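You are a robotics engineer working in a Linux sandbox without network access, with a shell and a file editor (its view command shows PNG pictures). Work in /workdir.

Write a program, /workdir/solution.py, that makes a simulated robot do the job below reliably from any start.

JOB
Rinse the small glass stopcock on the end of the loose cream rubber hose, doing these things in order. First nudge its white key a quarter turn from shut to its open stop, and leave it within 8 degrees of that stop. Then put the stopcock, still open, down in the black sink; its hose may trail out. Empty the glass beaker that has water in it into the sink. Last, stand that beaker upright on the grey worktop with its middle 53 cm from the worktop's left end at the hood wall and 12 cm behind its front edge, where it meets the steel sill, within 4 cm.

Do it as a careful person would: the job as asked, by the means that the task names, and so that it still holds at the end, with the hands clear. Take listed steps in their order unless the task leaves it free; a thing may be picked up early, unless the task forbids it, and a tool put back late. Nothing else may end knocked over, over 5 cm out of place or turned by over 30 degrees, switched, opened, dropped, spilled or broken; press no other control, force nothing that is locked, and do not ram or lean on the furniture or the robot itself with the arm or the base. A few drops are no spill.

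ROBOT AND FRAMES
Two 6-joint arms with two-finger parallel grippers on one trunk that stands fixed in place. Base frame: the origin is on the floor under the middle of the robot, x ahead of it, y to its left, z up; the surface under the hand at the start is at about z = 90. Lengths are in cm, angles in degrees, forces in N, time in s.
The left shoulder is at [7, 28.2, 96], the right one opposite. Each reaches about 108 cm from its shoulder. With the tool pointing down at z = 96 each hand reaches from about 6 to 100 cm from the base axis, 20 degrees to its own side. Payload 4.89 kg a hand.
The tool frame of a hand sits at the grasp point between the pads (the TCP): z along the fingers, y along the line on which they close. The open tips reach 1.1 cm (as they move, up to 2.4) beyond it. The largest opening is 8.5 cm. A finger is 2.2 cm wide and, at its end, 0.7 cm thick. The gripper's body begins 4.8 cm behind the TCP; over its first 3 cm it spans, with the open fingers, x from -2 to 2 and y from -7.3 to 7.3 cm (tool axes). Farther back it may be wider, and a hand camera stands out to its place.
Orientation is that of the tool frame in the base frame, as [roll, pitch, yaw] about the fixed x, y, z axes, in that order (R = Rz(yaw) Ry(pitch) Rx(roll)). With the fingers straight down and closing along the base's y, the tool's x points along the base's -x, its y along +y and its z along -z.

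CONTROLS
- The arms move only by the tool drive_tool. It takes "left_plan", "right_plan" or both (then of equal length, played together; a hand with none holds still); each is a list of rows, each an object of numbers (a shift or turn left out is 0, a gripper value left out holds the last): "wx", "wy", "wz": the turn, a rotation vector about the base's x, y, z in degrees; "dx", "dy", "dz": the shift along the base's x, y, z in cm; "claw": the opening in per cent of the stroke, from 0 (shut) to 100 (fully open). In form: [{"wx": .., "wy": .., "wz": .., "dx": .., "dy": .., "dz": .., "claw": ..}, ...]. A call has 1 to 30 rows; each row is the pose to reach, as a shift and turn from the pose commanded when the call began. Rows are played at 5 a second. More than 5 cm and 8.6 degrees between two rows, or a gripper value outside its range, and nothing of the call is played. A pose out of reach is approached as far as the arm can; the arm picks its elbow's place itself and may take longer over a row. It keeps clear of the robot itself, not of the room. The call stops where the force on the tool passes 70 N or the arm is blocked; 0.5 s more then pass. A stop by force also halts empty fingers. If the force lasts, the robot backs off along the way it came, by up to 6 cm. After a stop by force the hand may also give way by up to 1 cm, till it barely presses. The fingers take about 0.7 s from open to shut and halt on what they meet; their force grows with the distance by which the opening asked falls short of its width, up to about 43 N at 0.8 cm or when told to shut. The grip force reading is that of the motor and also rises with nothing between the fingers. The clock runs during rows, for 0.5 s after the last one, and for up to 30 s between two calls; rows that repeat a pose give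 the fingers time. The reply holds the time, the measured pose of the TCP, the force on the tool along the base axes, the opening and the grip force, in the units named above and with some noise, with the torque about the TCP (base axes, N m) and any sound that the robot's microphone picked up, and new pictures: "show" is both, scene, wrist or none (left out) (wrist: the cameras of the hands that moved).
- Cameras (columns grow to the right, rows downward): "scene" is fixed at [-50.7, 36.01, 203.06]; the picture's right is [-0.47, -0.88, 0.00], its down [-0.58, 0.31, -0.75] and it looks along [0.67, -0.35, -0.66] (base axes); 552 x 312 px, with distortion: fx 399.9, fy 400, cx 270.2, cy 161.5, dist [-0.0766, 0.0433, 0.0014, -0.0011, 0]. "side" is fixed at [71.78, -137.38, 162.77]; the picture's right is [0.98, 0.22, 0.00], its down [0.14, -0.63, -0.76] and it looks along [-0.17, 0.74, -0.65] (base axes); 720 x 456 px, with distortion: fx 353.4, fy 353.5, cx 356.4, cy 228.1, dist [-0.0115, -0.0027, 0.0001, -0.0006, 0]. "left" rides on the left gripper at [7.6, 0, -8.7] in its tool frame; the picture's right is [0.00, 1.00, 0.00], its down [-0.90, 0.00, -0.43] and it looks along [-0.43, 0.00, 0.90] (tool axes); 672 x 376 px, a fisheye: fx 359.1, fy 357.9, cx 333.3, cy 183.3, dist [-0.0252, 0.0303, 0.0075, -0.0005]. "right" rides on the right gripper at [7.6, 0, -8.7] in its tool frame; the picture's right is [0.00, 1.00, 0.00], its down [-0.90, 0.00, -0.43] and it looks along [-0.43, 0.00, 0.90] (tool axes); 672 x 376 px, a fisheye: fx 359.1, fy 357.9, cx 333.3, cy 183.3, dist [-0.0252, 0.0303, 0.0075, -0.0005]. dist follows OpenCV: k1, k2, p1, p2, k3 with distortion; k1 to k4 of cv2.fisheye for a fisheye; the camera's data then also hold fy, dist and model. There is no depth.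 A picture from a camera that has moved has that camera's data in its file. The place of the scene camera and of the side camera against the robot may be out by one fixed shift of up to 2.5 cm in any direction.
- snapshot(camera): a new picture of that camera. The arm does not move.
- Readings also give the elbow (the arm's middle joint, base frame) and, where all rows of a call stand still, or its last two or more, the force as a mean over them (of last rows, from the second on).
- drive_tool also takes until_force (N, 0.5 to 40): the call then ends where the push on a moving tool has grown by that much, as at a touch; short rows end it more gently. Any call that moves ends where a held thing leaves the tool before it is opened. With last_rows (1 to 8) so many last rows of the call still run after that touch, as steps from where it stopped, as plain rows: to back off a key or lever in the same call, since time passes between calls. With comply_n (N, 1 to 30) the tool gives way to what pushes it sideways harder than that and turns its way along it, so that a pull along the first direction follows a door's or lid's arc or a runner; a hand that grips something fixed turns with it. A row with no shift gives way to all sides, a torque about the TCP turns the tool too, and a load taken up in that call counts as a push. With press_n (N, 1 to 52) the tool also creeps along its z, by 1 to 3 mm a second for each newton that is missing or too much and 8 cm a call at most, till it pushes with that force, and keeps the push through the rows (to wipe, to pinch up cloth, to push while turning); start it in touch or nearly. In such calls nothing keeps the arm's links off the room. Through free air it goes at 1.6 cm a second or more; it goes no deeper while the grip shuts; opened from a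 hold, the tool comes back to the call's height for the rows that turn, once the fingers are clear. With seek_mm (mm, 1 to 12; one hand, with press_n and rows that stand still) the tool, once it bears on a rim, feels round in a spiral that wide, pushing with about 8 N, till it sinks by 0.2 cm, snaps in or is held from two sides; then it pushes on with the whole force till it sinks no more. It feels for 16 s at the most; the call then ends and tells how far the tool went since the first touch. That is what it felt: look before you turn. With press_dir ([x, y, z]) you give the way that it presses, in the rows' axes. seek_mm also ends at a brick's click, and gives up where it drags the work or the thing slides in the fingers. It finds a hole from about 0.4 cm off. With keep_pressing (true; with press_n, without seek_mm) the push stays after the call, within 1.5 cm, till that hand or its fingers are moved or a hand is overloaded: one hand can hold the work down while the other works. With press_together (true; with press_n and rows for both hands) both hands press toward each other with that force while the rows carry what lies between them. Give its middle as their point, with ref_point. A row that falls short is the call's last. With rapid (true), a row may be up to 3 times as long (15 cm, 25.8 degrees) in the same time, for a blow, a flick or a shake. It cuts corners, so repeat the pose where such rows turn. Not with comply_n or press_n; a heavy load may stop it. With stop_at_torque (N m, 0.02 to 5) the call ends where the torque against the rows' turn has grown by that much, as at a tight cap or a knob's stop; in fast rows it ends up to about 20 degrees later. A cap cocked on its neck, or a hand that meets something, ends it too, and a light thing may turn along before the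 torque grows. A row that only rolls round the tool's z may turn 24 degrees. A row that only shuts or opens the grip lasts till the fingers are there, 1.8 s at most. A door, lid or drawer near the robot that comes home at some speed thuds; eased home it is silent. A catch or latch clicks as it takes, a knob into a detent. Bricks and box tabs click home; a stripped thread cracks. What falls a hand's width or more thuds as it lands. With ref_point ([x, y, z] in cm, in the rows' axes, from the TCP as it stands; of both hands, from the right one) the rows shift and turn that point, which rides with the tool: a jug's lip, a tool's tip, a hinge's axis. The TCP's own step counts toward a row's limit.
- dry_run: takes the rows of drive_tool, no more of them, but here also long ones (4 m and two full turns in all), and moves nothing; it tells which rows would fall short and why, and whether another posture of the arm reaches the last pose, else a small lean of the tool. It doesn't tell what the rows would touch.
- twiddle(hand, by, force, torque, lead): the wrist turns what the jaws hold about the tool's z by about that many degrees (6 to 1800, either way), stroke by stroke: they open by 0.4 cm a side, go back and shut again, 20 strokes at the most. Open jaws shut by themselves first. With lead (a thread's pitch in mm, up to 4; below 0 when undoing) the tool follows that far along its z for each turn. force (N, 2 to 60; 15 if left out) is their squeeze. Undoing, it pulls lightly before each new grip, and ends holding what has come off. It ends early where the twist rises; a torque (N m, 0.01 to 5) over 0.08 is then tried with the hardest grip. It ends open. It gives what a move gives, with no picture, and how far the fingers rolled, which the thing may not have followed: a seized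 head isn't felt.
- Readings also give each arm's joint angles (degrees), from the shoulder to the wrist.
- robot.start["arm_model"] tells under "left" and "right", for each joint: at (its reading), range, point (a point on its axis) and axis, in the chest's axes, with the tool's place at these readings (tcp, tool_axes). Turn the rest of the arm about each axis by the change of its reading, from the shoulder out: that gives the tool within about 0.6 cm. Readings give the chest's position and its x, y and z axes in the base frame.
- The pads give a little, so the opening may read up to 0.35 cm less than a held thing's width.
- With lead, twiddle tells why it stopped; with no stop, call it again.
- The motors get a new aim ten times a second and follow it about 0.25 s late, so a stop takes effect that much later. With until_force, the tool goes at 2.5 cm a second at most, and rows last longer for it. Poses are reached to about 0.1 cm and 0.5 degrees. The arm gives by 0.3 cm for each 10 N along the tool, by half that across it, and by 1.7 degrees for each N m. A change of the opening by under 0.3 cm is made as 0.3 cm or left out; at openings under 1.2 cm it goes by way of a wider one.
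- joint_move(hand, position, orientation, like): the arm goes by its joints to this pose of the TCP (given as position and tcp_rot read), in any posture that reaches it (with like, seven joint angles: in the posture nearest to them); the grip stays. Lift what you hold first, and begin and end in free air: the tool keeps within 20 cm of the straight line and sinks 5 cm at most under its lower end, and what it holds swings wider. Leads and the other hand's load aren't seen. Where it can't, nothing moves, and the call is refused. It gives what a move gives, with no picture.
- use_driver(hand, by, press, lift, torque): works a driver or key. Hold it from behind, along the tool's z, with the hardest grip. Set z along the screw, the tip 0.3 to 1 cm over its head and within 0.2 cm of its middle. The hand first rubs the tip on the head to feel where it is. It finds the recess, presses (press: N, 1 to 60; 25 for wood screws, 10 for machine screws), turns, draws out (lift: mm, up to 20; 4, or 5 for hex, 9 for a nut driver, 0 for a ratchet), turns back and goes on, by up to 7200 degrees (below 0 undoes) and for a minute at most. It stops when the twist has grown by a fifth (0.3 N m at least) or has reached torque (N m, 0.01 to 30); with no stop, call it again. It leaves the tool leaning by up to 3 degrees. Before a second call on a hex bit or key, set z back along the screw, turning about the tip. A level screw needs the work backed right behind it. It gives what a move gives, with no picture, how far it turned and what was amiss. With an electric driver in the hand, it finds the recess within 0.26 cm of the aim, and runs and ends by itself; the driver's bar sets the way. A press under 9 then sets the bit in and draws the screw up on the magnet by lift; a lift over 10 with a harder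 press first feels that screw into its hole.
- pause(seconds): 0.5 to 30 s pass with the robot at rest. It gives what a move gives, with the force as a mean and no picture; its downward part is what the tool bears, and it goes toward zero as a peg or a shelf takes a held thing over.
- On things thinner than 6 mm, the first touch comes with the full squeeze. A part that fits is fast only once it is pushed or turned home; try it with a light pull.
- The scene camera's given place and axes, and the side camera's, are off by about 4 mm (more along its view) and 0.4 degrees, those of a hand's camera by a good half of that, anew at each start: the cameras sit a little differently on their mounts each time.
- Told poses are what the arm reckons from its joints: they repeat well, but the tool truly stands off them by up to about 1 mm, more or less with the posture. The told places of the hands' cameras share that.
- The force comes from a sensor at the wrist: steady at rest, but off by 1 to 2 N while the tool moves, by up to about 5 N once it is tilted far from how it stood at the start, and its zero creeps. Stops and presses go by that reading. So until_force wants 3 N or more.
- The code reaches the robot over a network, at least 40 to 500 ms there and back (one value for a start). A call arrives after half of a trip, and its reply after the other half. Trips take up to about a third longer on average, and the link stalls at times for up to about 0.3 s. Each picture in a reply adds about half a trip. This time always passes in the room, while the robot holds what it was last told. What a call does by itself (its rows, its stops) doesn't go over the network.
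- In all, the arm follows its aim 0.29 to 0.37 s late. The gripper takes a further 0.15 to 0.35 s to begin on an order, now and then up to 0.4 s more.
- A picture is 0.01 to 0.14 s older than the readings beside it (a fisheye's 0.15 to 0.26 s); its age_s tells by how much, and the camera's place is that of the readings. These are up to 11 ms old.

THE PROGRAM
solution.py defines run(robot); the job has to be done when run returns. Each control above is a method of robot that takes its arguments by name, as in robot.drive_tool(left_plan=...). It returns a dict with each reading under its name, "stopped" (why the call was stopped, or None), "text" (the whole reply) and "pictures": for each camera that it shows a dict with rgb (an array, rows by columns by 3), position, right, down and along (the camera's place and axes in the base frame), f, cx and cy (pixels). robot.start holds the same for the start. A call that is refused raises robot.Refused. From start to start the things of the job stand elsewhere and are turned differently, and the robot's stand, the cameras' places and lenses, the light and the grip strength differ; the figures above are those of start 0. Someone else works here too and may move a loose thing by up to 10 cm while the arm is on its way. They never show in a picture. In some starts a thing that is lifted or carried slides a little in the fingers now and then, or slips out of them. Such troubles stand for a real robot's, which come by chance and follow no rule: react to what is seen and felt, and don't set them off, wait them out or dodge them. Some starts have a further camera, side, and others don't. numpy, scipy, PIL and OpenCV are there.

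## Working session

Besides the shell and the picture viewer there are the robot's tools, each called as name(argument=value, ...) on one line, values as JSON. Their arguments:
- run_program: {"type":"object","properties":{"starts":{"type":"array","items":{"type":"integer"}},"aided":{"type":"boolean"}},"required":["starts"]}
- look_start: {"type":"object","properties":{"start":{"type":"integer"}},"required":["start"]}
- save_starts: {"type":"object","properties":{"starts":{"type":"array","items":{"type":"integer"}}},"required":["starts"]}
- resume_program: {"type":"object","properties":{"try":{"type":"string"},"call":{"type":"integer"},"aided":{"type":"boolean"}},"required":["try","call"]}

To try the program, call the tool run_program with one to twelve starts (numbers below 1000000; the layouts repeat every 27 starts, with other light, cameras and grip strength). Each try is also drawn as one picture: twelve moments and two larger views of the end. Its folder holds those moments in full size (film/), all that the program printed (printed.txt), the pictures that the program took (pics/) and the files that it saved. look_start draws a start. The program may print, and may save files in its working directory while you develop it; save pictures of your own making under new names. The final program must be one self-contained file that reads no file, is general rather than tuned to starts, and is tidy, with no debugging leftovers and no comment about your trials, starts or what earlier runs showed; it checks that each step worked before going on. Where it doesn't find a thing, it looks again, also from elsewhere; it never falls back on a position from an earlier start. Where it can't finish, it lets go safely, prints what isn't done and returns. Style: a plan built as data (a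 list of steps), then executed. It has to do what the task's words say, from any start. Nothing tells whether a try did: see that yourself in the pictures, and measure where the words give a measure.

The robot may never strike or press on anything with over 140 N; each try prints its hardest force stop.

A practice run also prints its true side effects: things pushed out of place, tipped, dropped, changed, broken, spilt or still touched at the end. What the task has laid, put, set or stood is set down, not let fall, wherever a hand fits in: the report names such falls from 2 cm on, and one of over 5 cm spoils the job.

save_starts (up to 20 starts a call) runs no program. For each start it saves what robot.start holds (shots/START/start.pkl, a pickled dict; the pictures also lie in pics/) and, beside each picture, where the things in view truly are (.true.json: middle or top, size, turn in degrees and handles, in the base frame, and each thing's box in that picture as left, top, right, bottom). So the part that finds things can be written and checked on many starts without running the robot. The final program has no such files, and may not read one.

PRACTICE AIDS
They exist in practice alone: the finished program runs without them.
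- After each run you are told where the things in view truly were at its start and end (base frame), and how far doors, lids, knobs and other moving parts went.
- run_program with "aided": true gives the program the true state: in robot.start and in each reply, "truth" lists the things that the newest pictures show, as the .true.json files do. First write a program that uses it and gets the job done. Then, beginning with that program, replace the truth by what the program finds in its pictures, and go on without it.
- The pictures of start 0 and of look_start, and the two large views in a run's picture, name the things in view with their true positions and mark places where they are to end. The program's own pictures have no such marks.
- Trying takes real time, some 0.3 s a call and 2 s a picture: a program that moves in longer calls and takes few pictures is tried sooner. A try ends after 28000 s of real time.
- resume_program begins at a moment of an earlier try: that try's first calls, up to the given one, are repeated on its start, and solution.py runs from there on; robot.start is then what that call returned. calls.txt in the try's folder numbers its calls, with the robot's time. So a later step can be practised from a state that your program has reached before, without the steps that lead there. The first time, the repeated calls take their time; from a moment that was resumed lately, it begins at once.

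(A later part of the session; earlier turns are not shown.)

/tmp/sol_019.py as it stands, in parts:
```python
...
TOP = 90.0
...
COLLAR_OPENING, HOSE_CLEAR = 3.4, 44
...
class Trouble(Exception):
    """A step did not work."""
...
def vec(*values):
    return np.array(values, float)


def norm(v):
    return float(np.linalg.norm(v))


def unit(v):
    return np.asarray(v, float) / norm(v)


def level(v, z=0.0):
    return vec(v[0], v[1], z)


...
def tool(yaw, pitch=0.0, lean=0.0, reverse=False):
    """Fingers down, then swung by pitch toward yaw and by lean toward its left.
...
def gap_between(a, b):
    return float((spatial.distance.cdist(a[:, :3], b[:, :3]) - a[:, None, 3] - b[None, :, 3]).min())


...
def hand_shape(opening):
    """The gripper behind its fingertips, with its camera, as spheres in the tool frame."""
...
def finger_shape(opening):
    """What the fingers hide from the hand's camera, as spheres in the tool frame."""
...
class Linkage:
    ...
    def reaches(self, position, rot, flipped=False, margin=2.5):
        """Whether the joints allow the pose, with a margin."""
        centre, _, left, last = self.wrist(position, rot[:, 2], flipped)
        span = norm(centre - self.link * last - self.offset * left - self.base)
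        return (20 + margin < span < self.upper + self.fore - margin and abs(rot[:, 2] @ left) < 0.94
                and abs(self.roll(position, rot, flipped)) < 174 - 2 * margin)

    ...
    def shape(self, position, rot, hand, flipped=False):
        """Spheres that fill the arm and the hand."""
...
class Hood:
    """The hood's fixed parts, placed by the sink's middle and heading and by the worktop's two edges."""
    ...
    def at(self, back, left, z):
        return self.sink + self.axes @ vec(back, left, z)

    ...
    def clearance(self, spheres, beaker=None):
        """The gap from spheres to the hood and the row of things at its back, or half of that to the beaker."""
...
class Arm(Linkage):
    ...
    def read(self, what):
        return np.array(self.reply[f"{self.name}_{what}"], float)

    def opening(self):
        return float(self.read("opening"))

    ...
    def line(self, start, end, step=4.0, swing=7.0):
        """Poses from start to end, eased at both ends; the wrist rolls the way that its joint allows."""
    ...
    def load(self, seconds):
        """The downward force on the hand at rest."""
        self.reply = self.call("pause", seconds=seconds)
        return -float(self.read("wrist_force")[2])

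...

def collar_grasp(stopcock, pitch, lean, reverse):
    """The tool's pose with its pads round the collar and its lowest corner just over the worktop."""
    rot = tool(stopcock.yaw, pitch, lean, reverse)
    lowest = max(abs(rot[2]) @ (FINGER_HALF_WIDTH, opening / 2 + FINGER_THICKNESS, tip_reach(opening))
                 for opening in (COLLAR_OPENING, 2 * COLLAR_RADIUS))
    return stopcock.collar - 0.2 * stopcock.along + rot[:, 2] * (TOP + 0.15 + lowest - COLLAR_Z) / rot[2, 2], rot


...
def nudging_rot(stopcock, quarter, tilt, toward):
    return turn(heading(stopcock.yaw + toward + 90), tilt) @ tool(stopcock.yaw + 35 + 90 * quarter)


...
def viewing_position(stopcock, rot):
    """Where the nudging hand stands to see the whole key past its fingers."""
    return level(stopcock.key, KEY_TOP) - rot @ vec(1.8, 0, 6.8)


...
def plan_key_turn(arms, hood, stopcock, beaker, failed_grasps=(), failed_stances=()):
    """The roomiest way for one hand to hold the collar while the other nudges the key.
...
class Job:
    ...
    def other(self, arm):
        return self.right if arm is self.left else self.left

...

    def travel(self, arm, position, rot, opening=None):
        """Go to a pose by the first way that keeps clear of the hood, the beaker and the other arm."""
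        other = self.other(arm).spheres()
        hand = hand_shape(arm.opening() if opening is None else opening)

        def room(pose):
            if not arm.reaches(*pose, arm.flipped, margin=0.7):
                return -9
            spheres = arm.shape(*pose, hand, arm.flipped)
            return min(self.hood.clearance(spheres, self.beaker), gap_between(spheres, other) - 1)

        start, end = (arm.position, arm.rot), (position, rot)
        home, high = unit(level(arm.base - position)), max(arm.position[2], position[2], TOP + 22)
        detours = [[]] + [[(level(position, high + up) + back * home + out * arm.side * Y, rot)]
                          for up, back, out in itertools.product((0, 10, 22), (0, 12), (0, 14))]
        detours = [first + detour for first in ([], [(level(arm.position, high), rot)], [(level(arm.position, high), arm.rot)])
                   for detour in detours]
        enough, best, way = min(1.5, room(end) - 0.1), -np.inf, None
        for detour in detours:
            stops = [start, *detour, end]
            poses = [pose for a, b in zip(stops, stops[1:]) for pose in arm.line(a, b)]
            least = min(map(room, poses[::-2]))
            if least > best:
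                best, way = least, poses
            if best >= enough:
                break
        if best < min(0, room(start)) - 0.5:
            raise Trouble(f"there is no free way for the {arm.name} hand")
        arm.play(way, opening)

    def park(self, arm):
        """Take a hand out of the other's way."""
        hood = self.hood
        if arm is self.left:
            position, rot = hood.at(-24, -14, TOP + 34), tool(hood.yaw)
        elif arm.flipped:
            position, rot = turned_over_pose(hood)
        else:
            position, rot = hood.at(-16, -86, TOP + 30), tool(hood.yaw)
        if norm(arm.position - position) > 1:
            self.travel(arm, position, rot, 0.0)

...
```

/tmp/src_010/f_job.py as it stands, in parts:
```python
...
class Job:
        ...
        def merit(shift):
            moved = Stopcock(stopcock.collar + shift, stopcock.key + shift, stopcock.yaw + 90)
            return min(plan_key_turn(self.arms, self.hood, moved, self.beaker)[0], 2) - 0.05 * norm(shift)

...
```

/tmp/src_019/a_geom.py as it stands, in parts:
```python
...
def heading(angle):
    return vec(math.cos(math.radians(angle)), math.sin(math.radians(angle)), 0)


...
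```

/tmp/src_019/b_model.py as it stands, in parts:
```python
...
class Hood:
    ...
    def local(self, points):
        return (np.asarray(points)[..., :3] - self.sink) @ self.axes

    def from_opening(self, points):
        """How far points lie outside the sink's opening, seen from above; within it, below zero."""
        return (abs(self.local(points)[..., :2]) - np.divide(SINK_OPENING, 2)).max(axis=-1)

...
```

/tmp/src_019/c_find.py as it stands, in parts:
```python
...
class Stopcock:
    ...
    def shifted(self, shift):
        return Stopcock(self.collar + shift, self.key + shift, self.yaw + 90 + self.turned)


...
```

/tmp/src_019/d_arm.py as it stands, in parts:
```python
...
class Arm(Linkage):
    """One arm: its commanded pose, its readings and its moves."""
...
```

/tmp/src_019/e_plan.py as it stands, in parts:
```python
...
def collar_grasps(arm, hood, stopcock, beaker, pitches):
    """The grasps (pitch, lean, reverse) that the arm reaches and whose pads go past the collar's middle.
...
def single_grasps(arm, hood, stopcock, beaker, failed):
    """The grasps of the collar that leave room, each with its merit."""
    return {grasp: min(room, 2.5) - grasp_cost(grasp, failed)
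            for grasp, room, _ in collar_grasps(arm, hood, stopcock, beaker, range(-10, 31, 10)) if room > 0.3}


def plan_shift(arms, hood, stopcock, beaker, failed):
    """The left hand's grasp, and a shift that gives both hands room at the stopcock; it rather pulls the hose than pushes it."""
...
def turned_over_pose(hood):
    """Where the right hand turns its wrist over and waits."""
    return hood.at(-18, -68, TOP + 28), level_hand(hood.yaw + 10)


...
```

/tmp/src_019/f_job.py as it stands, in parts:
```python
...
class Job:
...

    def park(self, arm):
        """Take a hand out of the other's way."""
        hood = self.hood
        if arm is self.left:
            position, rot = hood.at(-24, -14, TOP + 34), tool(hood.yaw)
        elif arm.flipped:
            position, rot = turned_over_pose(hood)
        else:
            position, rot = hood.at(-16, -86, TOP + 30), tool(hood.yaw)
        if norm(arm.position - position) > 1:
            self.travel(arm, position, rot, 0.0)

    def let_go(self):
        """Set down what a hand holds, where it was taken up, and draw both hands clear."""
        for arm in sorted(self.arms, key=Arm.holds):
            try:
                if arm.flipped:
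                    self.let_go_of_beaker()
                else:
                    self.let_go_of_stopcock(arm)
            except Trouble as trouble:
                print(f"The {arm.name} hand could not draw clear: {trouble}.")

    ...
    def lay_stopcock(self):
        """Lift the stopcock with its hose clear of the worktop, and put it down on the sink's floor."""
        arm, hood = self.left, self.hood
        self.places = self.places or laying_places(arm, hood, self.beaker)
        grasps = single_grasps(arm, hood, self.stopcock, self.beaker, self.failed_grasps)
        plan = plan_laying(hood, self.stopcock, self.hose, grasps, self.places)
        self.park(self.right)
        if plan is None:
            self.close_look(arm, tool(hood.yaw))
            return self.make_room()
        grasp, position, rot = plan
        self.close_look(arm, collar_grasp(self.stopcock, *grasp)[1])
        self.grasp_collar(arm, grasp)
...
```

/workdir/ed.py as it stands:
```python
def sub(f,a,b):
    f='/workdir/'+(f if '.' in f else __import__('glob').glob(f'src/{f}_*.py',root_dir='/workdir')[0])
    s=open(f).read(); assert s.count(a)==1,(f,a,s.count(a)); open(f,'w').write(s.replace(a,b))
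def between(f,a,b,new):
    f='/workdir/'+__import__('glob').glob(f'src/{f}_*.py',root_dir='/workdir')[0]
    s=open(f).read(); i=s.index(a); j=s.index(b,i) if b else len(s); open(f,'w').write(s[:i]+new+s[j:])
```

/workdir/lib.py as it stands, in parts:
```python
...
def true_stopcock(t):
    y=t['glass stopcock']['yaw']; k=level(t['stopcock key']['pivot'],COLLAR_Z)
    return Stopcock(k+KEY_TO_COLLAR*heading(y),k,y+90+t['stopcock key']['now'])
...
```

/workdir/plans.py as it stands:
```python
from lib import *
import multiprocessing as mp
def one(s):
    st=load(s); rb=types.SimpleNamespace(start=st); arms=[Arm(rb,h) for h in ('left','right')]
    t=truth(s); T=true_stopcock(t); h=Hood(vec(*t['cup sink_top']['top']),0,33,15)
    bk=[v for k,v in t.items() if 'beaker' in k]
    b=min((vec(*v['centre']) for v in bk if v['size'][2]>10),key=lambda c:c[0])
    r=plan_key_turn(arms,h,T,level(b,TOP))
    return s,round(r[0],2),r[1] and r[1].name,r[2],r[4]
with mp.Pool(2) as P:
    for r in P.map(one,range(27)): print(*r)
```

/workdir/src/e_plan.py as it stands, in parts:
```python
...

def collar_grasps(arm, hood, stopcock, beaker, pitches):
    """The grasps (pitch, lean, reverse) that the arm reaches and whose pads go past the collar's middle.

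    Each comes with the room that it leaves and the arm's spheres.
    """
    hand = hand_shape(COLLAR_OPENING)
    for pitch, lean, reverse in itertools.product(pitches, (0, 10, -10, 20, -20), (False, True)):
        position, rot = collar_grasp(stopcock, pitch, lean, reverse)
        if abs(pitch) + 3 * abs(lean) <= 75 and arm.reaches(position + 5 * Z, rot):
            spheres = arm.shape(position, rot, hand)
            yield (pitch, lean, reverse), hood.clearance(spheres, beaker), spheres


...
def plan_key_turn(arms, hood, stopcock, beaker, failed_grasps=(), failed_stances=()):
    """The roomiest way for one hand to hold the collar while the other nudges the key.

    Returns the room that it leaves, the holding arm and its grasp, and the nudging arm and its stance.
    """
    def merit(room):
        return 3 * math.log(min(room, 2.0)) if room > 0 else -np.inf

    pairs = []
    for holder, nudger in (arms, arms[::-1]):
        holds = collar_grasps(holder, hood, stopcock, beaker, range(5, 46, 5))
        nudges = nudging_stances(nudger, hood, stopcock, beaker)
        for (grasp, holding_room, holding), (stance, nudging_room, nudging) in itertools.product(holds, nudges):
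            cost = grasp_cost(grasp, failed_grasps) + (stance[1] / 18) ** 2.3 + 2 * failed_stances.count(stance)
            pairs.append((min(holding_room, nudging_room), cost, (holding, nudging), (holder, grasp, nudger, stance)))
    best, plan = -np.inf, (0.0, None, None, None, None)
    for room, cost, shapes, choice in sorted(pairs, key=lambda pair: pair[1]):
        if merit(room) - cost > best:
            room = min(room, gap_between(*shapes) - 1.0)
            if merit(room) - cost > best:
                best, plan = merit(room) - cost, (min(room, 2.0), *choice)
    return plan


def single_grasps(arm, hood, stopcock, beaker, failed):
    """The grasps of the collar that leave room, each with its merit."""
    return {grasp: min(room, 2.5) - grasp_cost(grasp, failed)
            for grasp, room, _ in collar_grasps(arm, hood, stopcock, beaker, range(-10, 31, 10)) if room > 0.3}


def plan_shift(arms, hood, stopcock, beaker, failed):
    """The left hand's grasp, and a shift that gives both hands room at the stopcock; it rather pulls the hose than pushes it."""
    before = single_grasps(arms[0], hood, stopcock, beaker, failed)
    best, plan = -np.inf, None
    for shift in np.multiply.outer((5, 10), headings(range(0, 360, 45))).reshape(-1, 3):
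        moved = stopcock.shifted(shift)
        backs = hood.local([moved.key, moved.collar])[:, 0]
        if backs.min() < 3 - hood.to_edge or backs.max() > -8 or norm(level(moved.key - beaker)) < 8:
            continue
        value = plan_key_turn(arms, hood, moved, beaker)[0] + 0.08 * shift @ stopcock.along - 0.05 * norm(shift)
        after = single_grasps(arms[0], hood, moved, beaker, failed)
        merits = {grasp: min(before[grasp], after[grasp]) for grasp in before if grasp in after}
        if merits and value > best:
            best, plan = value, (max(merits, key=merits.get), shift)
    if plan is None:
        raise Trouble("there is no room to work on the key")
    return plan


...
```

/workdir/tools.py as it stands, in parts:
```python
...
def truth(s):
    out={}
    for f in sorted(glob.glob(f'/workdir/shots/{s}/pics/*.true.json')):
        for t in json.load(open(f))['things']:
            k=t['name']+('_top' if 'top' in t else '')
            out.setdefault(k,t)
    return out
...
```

```bash
cd /workdir; python - <<'E'
from ed import *
between('f','    def travel(self','    def park(self','''    def travel(self, arm, position, rot, opening=None):
        """Go to a pose by the first way that keeps clear of the hood, the beaker and the other arm."""
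        opening_then = arm.opening() if opening is None else opening
        way = plan_way(arm, self.other(arm), self.hood, self.beaker, (position, rot), opening_then)
        arm.play(way, opening)

''')
sub('e','''def collar_grasp(stopcock, pitch''','''def plan_way(arm, other, hood, beaker, end, opening):
    """The poses along the first way to the end pose that keeps clear of the hood, the beaker and the other arm."""
    obstacle, fingers = other.spheres(), finger_shape(opening)
    hand = np.vstack([fingers, hand_shape(opening)])

    def room(pose):
        if not arm.reaches(*pose, arm.flipped, margin=0.7):
            return -9
        spheres = arm.shape(*pose, hand, arm.flipped)
        return min(hood.clearance(spheres[len(fingers):], beaker), gap_between(spheres, obstacle) - 1)

    start, (position, rot) = (arm.position, arm.rot), end
    home, outward, high = unit(level(arm.base - position)), arm.side * Y, max(arm.position[2], position[2], TOP + 22)
    waypoints = [level(position, high + up) + back * home + out * outward
                 for up, back, out in itertools.product((0, 10, 22), (0, 12), (0, 14))]
    waypoints += [position + 5 * Z + back * home + out * outward - behind * rot[:, 2]
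                  for back, out, behind in itertools.product((0, 10), (0, 10, 20), (0, 10))]
    firsts = [[], [(level(arm.position, high), rot)], [(level(arm.position, high), arm.rot)],
              *([(arm.position + 5 * Z + back * home + out * outward, arm.rot)] for back, out in ((0, 10), (10, 10), (10, 0)))]
    enough, best, way = min(1.5, room(start) - 0.1, room(end) - 0.1), -np.inf, None
    for first, second in itertools.product(firsts, [[], *([(waypoint, rot)] for waypoint in waypoints)]):
        stops = [start, *first, *second, end]
        poses = [pose for a, b in zip(stops, stops[1:]) for pose in arm.line(a, b)]
        least = np.inf
        for pose in poses:
            least = min(least, room(pose))
            if least <= best:
                break
        else:
            best, way = least, poses
        if best >= enough:
            break
    if best < min(0, room(start)) - 0.5:
        raise Trouble(f"there is no free way for the {arm.name} hand")
    return way


def collar_grasp(stopcock, pitch''')
E
cat > ways.py <<'E'
from lib import *
import multiprocessing as mp
OLD={}; exec(open('/tmp/sol_019.py').read(),OLD)
def one(s):
    st=load(s); rb=types.SimpleNamespace(start=st); t=truth(s); T=true_stopcock(t); h=Hood(vec(*t['cup sink_top']['top']),0,33,15); b=level(t['tall beaker']['centre'],TOP)
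    out=[]; fg,fs=[],[]
    for k in range(3):
        res=[]
        for G in (OLD,globals()):
            job=G['Job'](rb); job.hood=h; job.beaker=b; log=[]
            if G is OLD:
                room,holder,grasp,nudger,stance=plan_key_turn(job.arms,h,T,b,fg,fs); hn=holder and holder.name
                if room<.3: break
            holder,nudger=(job.left,job.right) if hn=='left' else (job.right,job.left)
            for a in job.arms:
                a.reply=dict(st)
                def play(poses,opening=None,touch=None,a=a):
                    if opening is not None: a.reply[a.name+'_opening']=opening
                    o=job.other(a).spheres(); g=9; c=9; n=0; p0=a.position
                    for p,r in poses:
                        n+=norm(p-a.position); a.position,a.rot=p,r; g=min(g,gap_between(a.spheres(),o)); c=min(c,h.clearance(a.shape(p,r,hand_shape(a.opening())),b))
                    log.append((round(g,1),round(c,1),round(n-norm(p0-a.position))))
                a.play=play
            t0=time.time()
            try:
                job.left.position,job.left.rot=h.at(-22,-16,TOP+36),tool(0); job.right.position,job.right.rot=h.at(-28,-52,TOP+33),tool(0)
                job.park(nudger); p,r=collar_grasp(T,*grasp); job.travel(holder,p+5*Z,r,COLLAR_OPENING); holder.position=p; holder.reply[hn+'_opening']=1.65; log.clear()
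                rot=nudging_rot(T,*stance); job.travel(nudger,viewing_position(T,rot),rot,0.0); job.park(nudger)
            except (Trouble,OLD['Trouble']) as e: log.append('NOWAY')
            res.append((log,round(time.time()-t0,1)))
        if not res: break
        fg.append(grasp); fs.append(stance)
        if any('NOWAY' in l or min(x[0] for x in l)<2.4 for l,_ in res): out.append(f'{s} {k} {hn} {grasp} {stance} room {room:.1f} old {res[0]} new {res[1]}')
    return out
with mp.Pool(2) as P:
    for r in P.map(one,range(27)):
        for x in r: print(x)
E
time python - < ways.py
```

```text
1 0 left (15, 20, True) (2, 20, 45) room 1.0 old ([(2.0, 6.3, 0), (2.3, 7.0, 0)], 0.1) new ([(2.0, 6.3, 0), (2.3, 7.0, 0)], 0.2)
1 1 left (5, 20, False) (2, 10, 45) room 0.4 old ([(1.1, 7.6, 0), (1.7, 8.1, 0)], 0.1) new ([(1.1, 7.6, 0), (1.7, 8.1, 0)], 0.2)
13 0 right (10, -10, False) (2, 20, 0) room 1.0 old ([(2.1, 4.7, 0), (2.7, 4.7, 0)], 0.1) new ([(2.1, 4.7, 0), (2.7, 4.7, 0)], 0.1)
15 1 right (5, 10, False) (2, 20, 45) room 0.8 old ([(1.4, 7.7, 0), (2.0, 7.7, 0)], 0.1) new ([(1.4, 7.7, 0), (2.0, 7.7, 0)], 0.1)
16 1 right (20, -10, False) (2, 10, 0) room 0.7 old ([(2.2, 1.1, 0), (2.9, 1.3, 0)], 0.1) new ([(2.2, 1.1, 0), (2.9, 1.3, 0)], 0.1)
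18 1 left (20, -10, True) (2, 30, 0) room 1.1 old ([(0.2, 3.3, 16), (0.3, 3.5, 44)], 0.6) new ([(2.1, 3.3, 13), (2.7, 4.0, 6)], 1.5)
22 1 left (40, 10, True) (2, 10, 45) room 2.0 old ([(0.9, 9, 14), (0.7, 9, 0)], 0.8) new ([(0.9, 9, 0), (0.7, 9, 0)], 0.2)
22 2 left (45, 10, False) (1, 0, 0) room 2.0 old ([(9, 9, 0), 'NOWAY'], 0.0) new ([(9, 9, 0), 'NOWAY'], 0.0)
25 0 left (20, -10, False) (2, 10, 0) room 1.2 old ([(2.2, 3.7, 0), (3.2, 3.4, 0)], 0.1) new ([(2.2, 3.7, 0), (3.2, 3.4, 0)], 0.1)
real	0m31.027s
user	0m55.455s
sys	0m0.131s
```

```bash
cd /workdir; python - <<'E'
from ed import *
sub('e','''    enough, best, way = min(1.5, room(start) - 0.1, room(end) - 0.1), -np.inf, None
''','''    ends, best, way = [(pose[0], room(pose)) for pose in (start, end)], -np.inf, None
''')
sub('e','''            least = min(least, room(pose))
''','''            wanted = min(1.5, *(there + 0.2 * norm(pose[0] - place) for place, there in ends))
            least = min(least, room(pose) - wanted)
''')
sub('e',"        if best >= enough:\n","        if best > -0.2:\n")
sub('e',"    if best < min(0, room(start)) - 0.5:","    if min(map(room, way)) < min(0, room(start)) - 0.3:")
sub('e','''def plan_way(arm,''','''def parking_pose(arm, hood):
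    """Where a hand waits while the other works."""
    if arm.flipped:
        return turned_over_pose(hood)
    return hood.at(*((-24, -14, TOP + 34) if arm.name == "left" else (-16, -86, TOP + 30))), tool(hood.yaw)


def plan_way(arm,''')
between('f','    def park(self','    def let_go(self','''    def park(self, arm):
        """Take a hand out of the other's way."""
        position, rot = parking_pose(arm, self.hood)
        if norm(arm.position - position) > 1:
            self.travel(arm, position, rot, 0.0)

''')
between('f','    def travel(self','    def park(self','''    def travel(self, arm, position, rot, opening):
        arm.play(plan_way(arm, self.other(arm), self.hood, self.beaker, (position, rot), opening), opening)

''')
sub('e','''def collar_grasps(arm, hood, stopcock, beaker, pitches):''','''def collar_grasps(arm, other, hood, stopcock, beaker, pitches):''')
sub('e','''    hand = hand_shape(COLLAR_OPENING)
    for pitch, lean, reverse in itertools.product(pitches,''','''    hand = hand_shape(COLLAR_OPENING)
    parked = other.shape(*parking_pose(other, hood), hand)
    for pitch, lean, reverse in itertools.product(pitches,''')
sub('e',"yield (pitch, lean, reverse), hood.clearance(spheres, beaker), spheres","yield (pitch, lean, reverse), min(hood.clearance(spheres, beaker), gap_between(spheres, parked) - 2), spheres")
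sub('e',"collar_grasps(holder, hood,","collar_grasps(holder, nudger, hood,")
sub('e','''def single_grasps(arm, hood, stopcock, beaker, failed):
    """The grasps of the collar that leave room, each with its merit."""''','''def single_grasps(arms, hood, stopcock, beaker, failed):
    """The left hand's grasps of the collar that leave room, each with its merit."""''')
sub('e',"in collar_grasps(arm, hood, stopcock, beaker, range(-10","in collar_grasps(*arms, hood, stopcock, beaker, range(-10")
sub('e',"before = single_grasps(arms[0],","before = single_grasps(arms,")
sub('e',"after = single_grasps(arms[0],","after = single_grasps(arms,")
sub('f',"single_grasps(arm, hood,","single_grasps(self.arms, hood,")
E
grep -n "self.travel(" src/f_job.py | cut -c1-170; time python - < ways.py; python - < plans.py | tr '\n' ';'
```

```text
26:            self.travel(arm, position, rot, 0.0)
60:            self.travel(arm, position, tool(self.hood.yaw), STROKE)
79:            self.travel(self.left, position, tool(self.hood.yaw), STROKE)
109:                self.travel(arm, position, down, STROKE)
123:            self.travel(self.left, self.hood.at(back, left, TOP + up), tool(self.hood.yaw), STROKE)
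136:        self.travel(arm, position + 5 * Z, rot, COLLAR_OPENING)
210:        self.travel(arm, viewing_position(stopcock, rot), rot, 0.0)
280:            self.travel(arm, level(self.beaker, GRIP_Z + up) - back * heading(yaw), level_hand(yaw), STROKE)
1 0 left (15, 20, True) (2, 20, 45) room 1.0 old ([(2.0, 6.3, 0), (2.3, 7.0, 0)], 0.1) new ([(2.0, 6.3, 0), (2.3, 7.0, 0)], 0.1)
1 1 left (5, 20, False) (2, 10, 45) room 0.4 old ([(1.1, 7.6, 0), (1.7, 8.1, 0)], 0.1) new ([(1.1, 7.6, 0), (1.7, 8.1, 0)], 0.1)
13 0 right (10, -10, False) (2, 20, 0) room 1.0 old ([(2.1, 4.7, 0), (2.7, 4.7, 0)], 0.1) new ([(2.1, 4.7, 0), (2.7, 4.7, 0)], 0.1)
15 1 right (5, 10, False) (2, 20, 45) room 0.8 old ([(1.4, 7.7, 0), (2.0, 7.7, 0)], 0.1) new ([(1.4, 7.7, 0), (2.0, 7.7, 0)], 0.1)
16 1 right (20, -10, False) (2, 10, 0) room 0.7 old ([(2.2, 1.1, 0), (2.9, 1.3, 0)], 0.1) new ([(2.2, 1.1, 0), (2.9, 1.3, 0)], 0.1)
18 1 left (20, -10, True) (2, 30, 0) room 1.1 old ([(0.2, 3.3, 16), (0.3, 3.5, 44)], 0.5) new ([(2.1, 3.3, 13), (2.7, 4.0, 6)], 1.3)
25 0 left (20, -10, False) (2, 10, 0) room 1.2 old ([(2.2, 3.7, 0), (3.2, 3.4, 0)], 0.1) new ([(2.2, 3.7, 0), (3.2, 3.4, 0)], 0.1)
0 0.52 left (15, -20, True) (1, 30, -45);1 1.01 left (15, 20, True) (2, 20, 45);2 2.0 right (30, 0, False) (2, 10, 0);3 2.0 right (30, 0, False) (2, 10, 0);4 2.0 left (25, -10, False) (2, 10, 0);5 2.0 right (30, 0, False) (2, 10, 0);6 2.0 right (30, 0, False) (2, 10, 0);7 1.56 left (40, 10, False) (1, 10, 0);8 1.63 right (30, -10, True) (2, 20, 0);9 2.0 left (30, 0, False) (2, 10, 0);10 2.0 left (35, 0, False) (2, 20, 270);11 2.0 left (30, 0, False) (2, 10, 0);12 2.0 left (25, 10, False) (2, 10, 0);13 1.02 right (10, -10, False) (2, 20, 0);14 2.0 left (30, 0, False) (2, 10, 45);15 1.82 right (15, -20, False) (1, 20, 315);16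 1.08 left (40, 0, True) (2, 10, 45);17 1.95 right (30, 0, False) (2, 10, 315);18 1.21 right (5, -10, False) (0, 30, 0);19 0.64 left (10, -20, False) (1, 20, 0);20 2.0 left (30, 0, False) (2, 10, 0);21 2.0 right (30, 0, False) (2, 10, 0);22 2.0 left (30, 0, False) (2, 10, 0);23 2.0 left (30, 0, False) (2, 10, 315);24 2.0 right (30, 0, False) (2, 10, 0);25 1.19 left (20, -10, False) (2, 10, 0);26 2.0 left (30, 0, False) (2, 10, 0);
real	0m24.827s
user	0m44.544s
sys	0m0.079s
```

```bash
cd /workdir; cat src/[a-g]_*.py > solution.py; (timeout 550 python - < mock.py > /tmp/m0.txt 2>&1 ; sed 's/^Done\.$/ok/' /tmp/m0.txt | paste - - | cut -c1-200 | grep -v "{} $"); cp mock_more_moved.txt mock_more.py; (WHAT=s SEED=100 timeout 400 python - < mock.py > /tmp/m1.txt 2>&1 &  WHAT=b SEED=100 timeout 400 python - < mock.py > /tmp/m2.txt 2>&1; wait); rm mock_more.py; grep -c "^Done\|Done\.$" /tmp/m0.txt /tmp/m1.txt /tmp/m2.txt; grep -h -v "not where it was seen\|Done\.$\|{} $" /tmp/m1.txt /tmp/m2.txt | cut -c1-220
```

```text
ok	0 t 173 cpu 3 {'open_key.grasp_collar': 0.7, 'open_key.let_go_of_stopcock': 0.7, 'lay_stopcock.carry': 0.5, 'lay_stopcock': 0.5} 
ok	16 t 175 cpu 3 {'grasp_collar.travel': 0.9, 'lay_stopcock.grasp_collar': 0.9, 'lay_stopcock.carry': 0.9} 
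ok	19 t 176 cpu 3 {'open_key.grasp_collar': 0.6, 'open_key.let_go_of_stopcock': 0.6} 
/tmp/m0.txt:27
/tmp/m1.txt:26
/tmp/m2.txt:27
1 t 169 cpu 4 {'open_key.grasp_collar': 0.8, 'open_key.let_go_of_stopcock': 0.8} 
7 t 186 cpu 3 {'open_key.nudge': 0.9} 
13 t 191 cpu 9 {'open_key.grasp_collar': 0.9, 'open_key.let_go_of_stopcock': 0.9} 
Could not yet nudge the key to its open stop: there is no room to work on the key.
Could not yet nudge the key to its open stop: there is no room to work on the key.
Could not yet nudge the key to its open stop: there is no room to work on the key.
Could not yet nudge the key to its open stop: there is no room to work on the key.
Could not yet nudge the key to its open stop: there is no room to work on the key.
Could not yet nudge the key to its open stop: there is no room to work on the key.
Not done: nudge the key to its open stop; put the stopcock down in the sink; empty the beaker into the sink; stand the beaker at its place.
25 t 201 cpu 8 {'grasp_collar.travel': 0.4, 'make_room.grasp_collar': 0.4, 'make_room.carry': 0.6} 
0 t 175 cpu 3 {'open_key.grasp_collar': 0.7, 'open_key.let_go_of_stopcock': 0.7, 'lay_stopcock.carry': 0.5, 'lay_stopcock': 0.5} 
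16 t 177 cpu 4 {'grasp_collar.travel': 0.9, 'lay_stopcock.grasp_collar': 0.9, 'lay_stopcock.carry': 0.9} 
19 t 179 cpu 4 {'open_key.grasp_collar': 0.6, 'open_key.let_go_of_stopcock': 0.6} 
```

```bash
cd /workdir; grep -B2 -A8 "no room" /tmp/m1.txt | head -14 | cut -c1-200; cat > cramped.py <<'E'
from lib import *
import multiprocessing as mp
def one(s):
    st=load(s); rb=types.SimpleNamespace(start=st); arms=[Arm(rb,h) for h in ('left','right')]
    t=truth(s); T=true_stopcock(t); h=Hood(vec(*t['cup sink_top']['top']),0,33,15); b=level(t['tall beaker']['centre'],TOP)
    rng=np.random.default_rng(s); out=[]
    def free(p,m): l=h.local(p); return -33+m<l[0]<-6 and h.from_opening(p)>m+1
    for k in range(8):
        for _ in range(100):
            d=rng.uniform(4,10)*heading(rng.uniform(0,360)); M=T.shifted(d)
            if free(M.key,2) and free(M.collar,2) and min(norm(level(p-b)) for p in(M.key,M.collar))>7: break
        else: continue
        room=plan_key_turn(arms,h,M,b)[0]
        gl=single_grasps(arms,h,M,b,[]); gr=single_grasps(arms[::-1],h,M,b,[])
        res='ok'
        if room<.3 or not gl:
            try: plan_shift(arms,h,M,b,[]); res='shift'
            except Trouble: res='FAIL'
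        out.append((s,res,round(room,1),len(gl),len(gr),h.local(M.collar)[:2].round().tolist(),round(M.yaw),(M.collar-b)[:2].round().tolist()))
    return out
with mp.Pool(2) as P: rows=sum(P.map(one,range(27)),[])
print(collections.Counter(r[1] for r in rows))
for r in rows:
    if r[1]=='FAIL': print(r)
E
time python - < cramped.py
```

```text
17 t 207 cpu 7 {} 
moved sc [1. 6. 0.] [-16. -28.  91.] Could not yet nudge the key to its open stop: the stopcock is not where it was seen.
Could not yet nudge the key to its open stop: there is no room to work on the key.
Could not yet nudge the key to its open stop: there is no room to work on the key.
Could not yet nudge the key to its open stop: there is no room to work on the key.
Could not yet nudge the key to its open stop: there is no room to work on the key.
Could not yet nudge the key to its open stop: there is no room to work on the key.
Could not yet nudge the key to its open stop: there is no room to work on the key.
Not done: nudge the key to its open stop; put the stopcock down in the sink; empty the beaker into the sink; stand the beaker at its place.
18 t 31 cpu 16 {} 
moved sc [ -1. -10.   0.] [-15. -51.  91.] Could not yet nudge the key to its open stop: the stopcock is not where it was seen.
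Done.
19 t 179 cpu 4 {} 
moved sc [9. 3. 0.] [ -9. -51.  91.] Could not yet nudge the key to its open stop: the stopcock is not where it was seen.
Counter({'ok': 201, 'shift': 15})
real	0m40.712s
user	1m18.692s
sys	0m0.177s
```

```bash
cd /workdir; python - <<'E'
from lib import *
s=18; st=load(s); rb=types.SimpleNamespace(start=st); arms=[Arm(rb,h) for h in ('left','right')]
t=truth(s); T=true_stopcock(t); h=Hood(vec(*t['cup sink_top']['top']),0,33,15); b=level(t['tall beaker']['centre'],TOP)
for d in((1,6),(1,5),(1,4),(3,4),(0,3)):
    M=T.shifted(vec(*d,0)); print(d,(M.collar-b).round(1),round(plan_key_turn(arms,h,M,b)[0],2),len(single_grasps(arms,h,M,b,[])),len(single_grasps(arms[::-1],h,M,b,[])))
E
```

```text
(1, 6) [ 0.9 -7.4  1.1] 0.11 1 1
(1, 5) [ 0.9 -8.4  1.1] 0.56 4 4
(1, 4) [ 0.9 -9.4  1.1] 1.01 8 8
(3, 4) [ 2.9 -9.4  1.1] 0.22 8 8
(0, 3) [ -0.1 -10.4   1.1] 1.13 11 11
```

```bash
cd /workdir; sed -n '/^# -* choosing poses/,/^def grasp_cost/p' solution.py; awk 'length>140{print FILENAME": "FNR": "length}' solution.py; python -m pyflakes solution.py; python - <<'E'
import ast,re
s=open('/workdir/solution.py').read(); t=ast.parse(s)
names=[n.name for n in ast.walk(t) if isinstance(n,(ast.FunctionDef,ast.ClassDef))]+[x.id for n in t.body if isinstance(n,ast.Assign) for tg in n.targets for x in ast.walk(tg) if isinstance(x,ast.Name)]
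print([n for n in names if len(re.findall(r'\b'+n+r'\b',s))<2])
E
```

```text
# ---------------------------------------------------------------- choosing poses

def parking_pose(arm, hood):
    """Where a hand waits while the other works."""
    if arm.flipped:
        return turned_over_pose(hood)
    return hood.at(*((-24, -14, TOP + 34) if arm.name == "left" else (-16, -86, TOP + 30))), tool(hood.yaw)


def plan_way(arm, other, hood, beaker, end, opening):
    """The poses along the first way to the end pose that keeps clear of the hood, the beaker and the other arm."""
    obstacle, fingers = other.spheres(), finger_shape(opening)
    hand = np.vstack([fingers, hand_shape(opening)])

    def room(pose):
        if not arm.reaches(*pose, arm.flipped, margin=0.7):
            return -9
        spheres = arm.shape(*pose, hand, arm.flipped)
        return min(hood.clearance(spheres[len(fingers):], beaker), gap_between(spheres, obstacle) - 1)

    start, (position, rot) = (arm.position, arm.rot), end
    home, outward, high = unit(level(arm.base - position)), arm.side * Y, max(arm.position[2], position[2], TOP + 22)
    waypoints = [level(position, high + up) + back * home + out * outward
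                 for up, back, out in itertools.product((0, 10, 22), (0, 12), (0, 14))]
    waypoints += [position + 5 * Z + back * home + out * outward - behind * rot[:, 2]
                  for back, out, behind in itertools.product((0, 10), (0, 10, 20), (0, 10))]
    firsts = [[], [(level(arm.position, high), rot)], [(level(arm.position, high), arm.rot)],
              *([(arm.position + 5 * Z + back * home + out * outward, arm.rot)] for back, out in ((0, 10), (10, 10), (10, 0)))]
    ends, best, way = [(pose[0], room(pose)) for pose in (start, end)], -np.inf, None
    for first, second in itertools.product(firsts, [[], *([(waypoint, rot)] for waypoint in waypoints)]):
        stops = [start, *first, *second, end]
        poses = [pose for a, b in zip(stops, stops[1:]) for pose in arm.line(a, b)]
        least = np.inf
        for pose in poses:
            wanted = min(1.5, *(there + 0.2 * norm(pose[0] - place) for place, there in ends))
            least = min(least, room(pose) - wanted)
            if least <= best:
                break
        else:
            best, way = least, poses
        if best > -0.2:
            break
    if min(map(room, way)) < min(0, room(start)) - 0.3:
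        raise Trouble(f"there is no free way for the {arm.name} hand")
    return way


def collar_grasp(stopcock, pitch, lean, reverse):
    """The tool's pose with its pads round the collar and its lowest corner just over the worktop."""
    rot = tool(stopcock.yaw, pitch, lean, reverse)
    lowest = max(abs(rot[2]) @ (FINGER_HALF_WIDTH, opening / 2 + FINGER_THICKNESS, tip_reach(opening))
                 for opening in (COLLAR_OPENING, 2 * COLLAR_RADIUS))
    return stopcock.collar - 0.2 * stopcock.along + rot[:, 2] * (TOP + 0.15 + lowest - COLLAR_Z) / rot[2, 2], rot


def collar_grasps(arm, other, hood, stopcock, beaker, pitches):
    """The grasps (pitch, lean, reverse) that the arm reaches and whose pads go past the collar's middle.

    Each comes with the room that it leaves and the arm's spheres.
    """
    hand = hand_shape(COLLAR_OPENING)
    parked = other.shape(*parking_pose(other, hood), hand)
    for pitch, lean, reverse in itertools.product(pitches, (0, 10, -10, 20, -20), (False, True)):
        position, rot = collar_grasp(stopcock, pitch, lean, reverse)
        if abs(pitch) + 3 * abs(lean) <= 75 and arm.reaches(position + 5 * Z, rot):
            spheres = arm.shape(position, rot, hand)
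            yield (pitch, lean, reverse), min(hood.clearance(spheres, beaker), gap_between(spheres, parked) - 2), spheres


def grasp_cost(grasp, failed):
['run']
python3.13: No module named pyflakes
```

```bash
cd /workdir; python - <<'E'
from ed import *
between('e','def parking_pose','def collar_grasp(','''def parking_pose(arm, hood):
    """Where a hand waits while the other works."""
    if arm.name == "left":
        return hood.at(-24, -14, TOP + 34), tool(hood.yaw)
    return turned_over_pose(hood) if arm.flipped else (hood.at(-16, -86, TOP + 30), tool(hood.yaw))


def routes(arm, position, rot):
    """The ways from where a hand is to a pose, each a list of poses: the straight one first, then the detours."""
    home, outward, high = unit(level(arm.base - position)), arm.side * Y, max(arm.position[2], position[2], TOP + 22)
    departures = [[], [(level(arm.position, high), rot)], [(level(arm.position, high), arm.rot)]]
    departures += [[(arm.position + 5 * Z + back * home + out * outward, arm.rot)] for back, out in ((0, 10), (10, 10), (10, 0))]
    arrivals = [[]]
    arrivals += [[(level(position, high + up) + back * home + out * outward, rot)]
                 for up, back, out in itertools.product((0, 10, 22), (0, 12), (0, 14))]
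    arrivals += [[(position + 5 * Z + back * home + out * outward - behind * rot[:, 2], rot)]
                 for back, out, behind in itertools.product((0, 10), (0, 10, 20), (0, 10))]
    for departure, arrival in itertools.product(departures, arrivals):
        stops = [(arm.position, arm.rot), *departure, *arrival, (position, rot)]
        yield [pose for a, b in zip(stops, stops[1:]) for pose in arm.line(a, b)]


def plan_way(arm, other, hood, beaker, end, opening):
    """The first route to the end pose that keeps well clear of the hood, the beaker and the other arm, or else the roomiest."""
    obstacle, fingers = other.spheres(), finger_shape(opening)
    hand = np.vstack([fingers, hand_shape(opening)])

    def room(pose):
        if not arm.reaches(*pose, arm.flipped, margin=0.7):
            return -9
        spheres = arm.shape(*pose, hand, arm.flipped)
        return min(hood.clearance(spheres[len(fingers):], beaker), gap_between(spheres, obstacle) - 1)

    room_at_start, room_at_end = room((arm.position, arm.rot)), room(end)

    def spare(pose):
        wanted = min(1.5, room_at_start + 0.2 * norm(pose[0] - arm.position), room_at_end + 0.2 * norm(pose[0] - end[0]))
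        return room(pose) - wanted

    best, way = -np.inf, None
    for route in routes(arm, *end):
        if all(spare(pose) > best for pose in route):
            best, way = min(map(spare, route)), route
        if best > -0.2:
            break
    if min(map(room, way)) < min(0, room_at_start) - 0.3:
        raise Trouble(f"there is no free way for the {arm.name} hand")
    return way


''')
E
cat src/[a-g]_*.py > solution.py; python - < ways.py | cut -c1-200 | grep "^18"; timeout 550 python - < mock.py > /tmp/m0.txt 2>&1 ; sed 's/^Done\.$/ok/' /tmp/m0.txt | paste - - | cut -c1-200 | grep -v "{} $"; grep -c Done /tmp/m0.txt
```

```text
18 1 left (20, -10, True) (2, 30, 0) room 1.1 old ([(0.2, 3.3, 16), (0.3, 3.5, 44)], 0.6) new ([(2.1, 3.3, 13), (2.7, 4.0, 6)], 1.8)
ok	0 t 173 cpu 4 {'open_key.grasp_collar': 0.7, 'open_key.let_go_of_stopcock': 0.7, 'lay_stopcock.carry': 0.5, 'lay_stopcock': 0.5} 
ok	16 t 175 cpu 4 {'grasp_collar.travel': 0.9, 'lay_stopcock.grasp_collar': 0.9, 'lay_stopcock.carry': 0.9} 
ok	19 t 176 cpu 4 {'open_key.grasp_collar': 0.6, 'open_key.let_go_of_stopcock': 0.6} 
27
```

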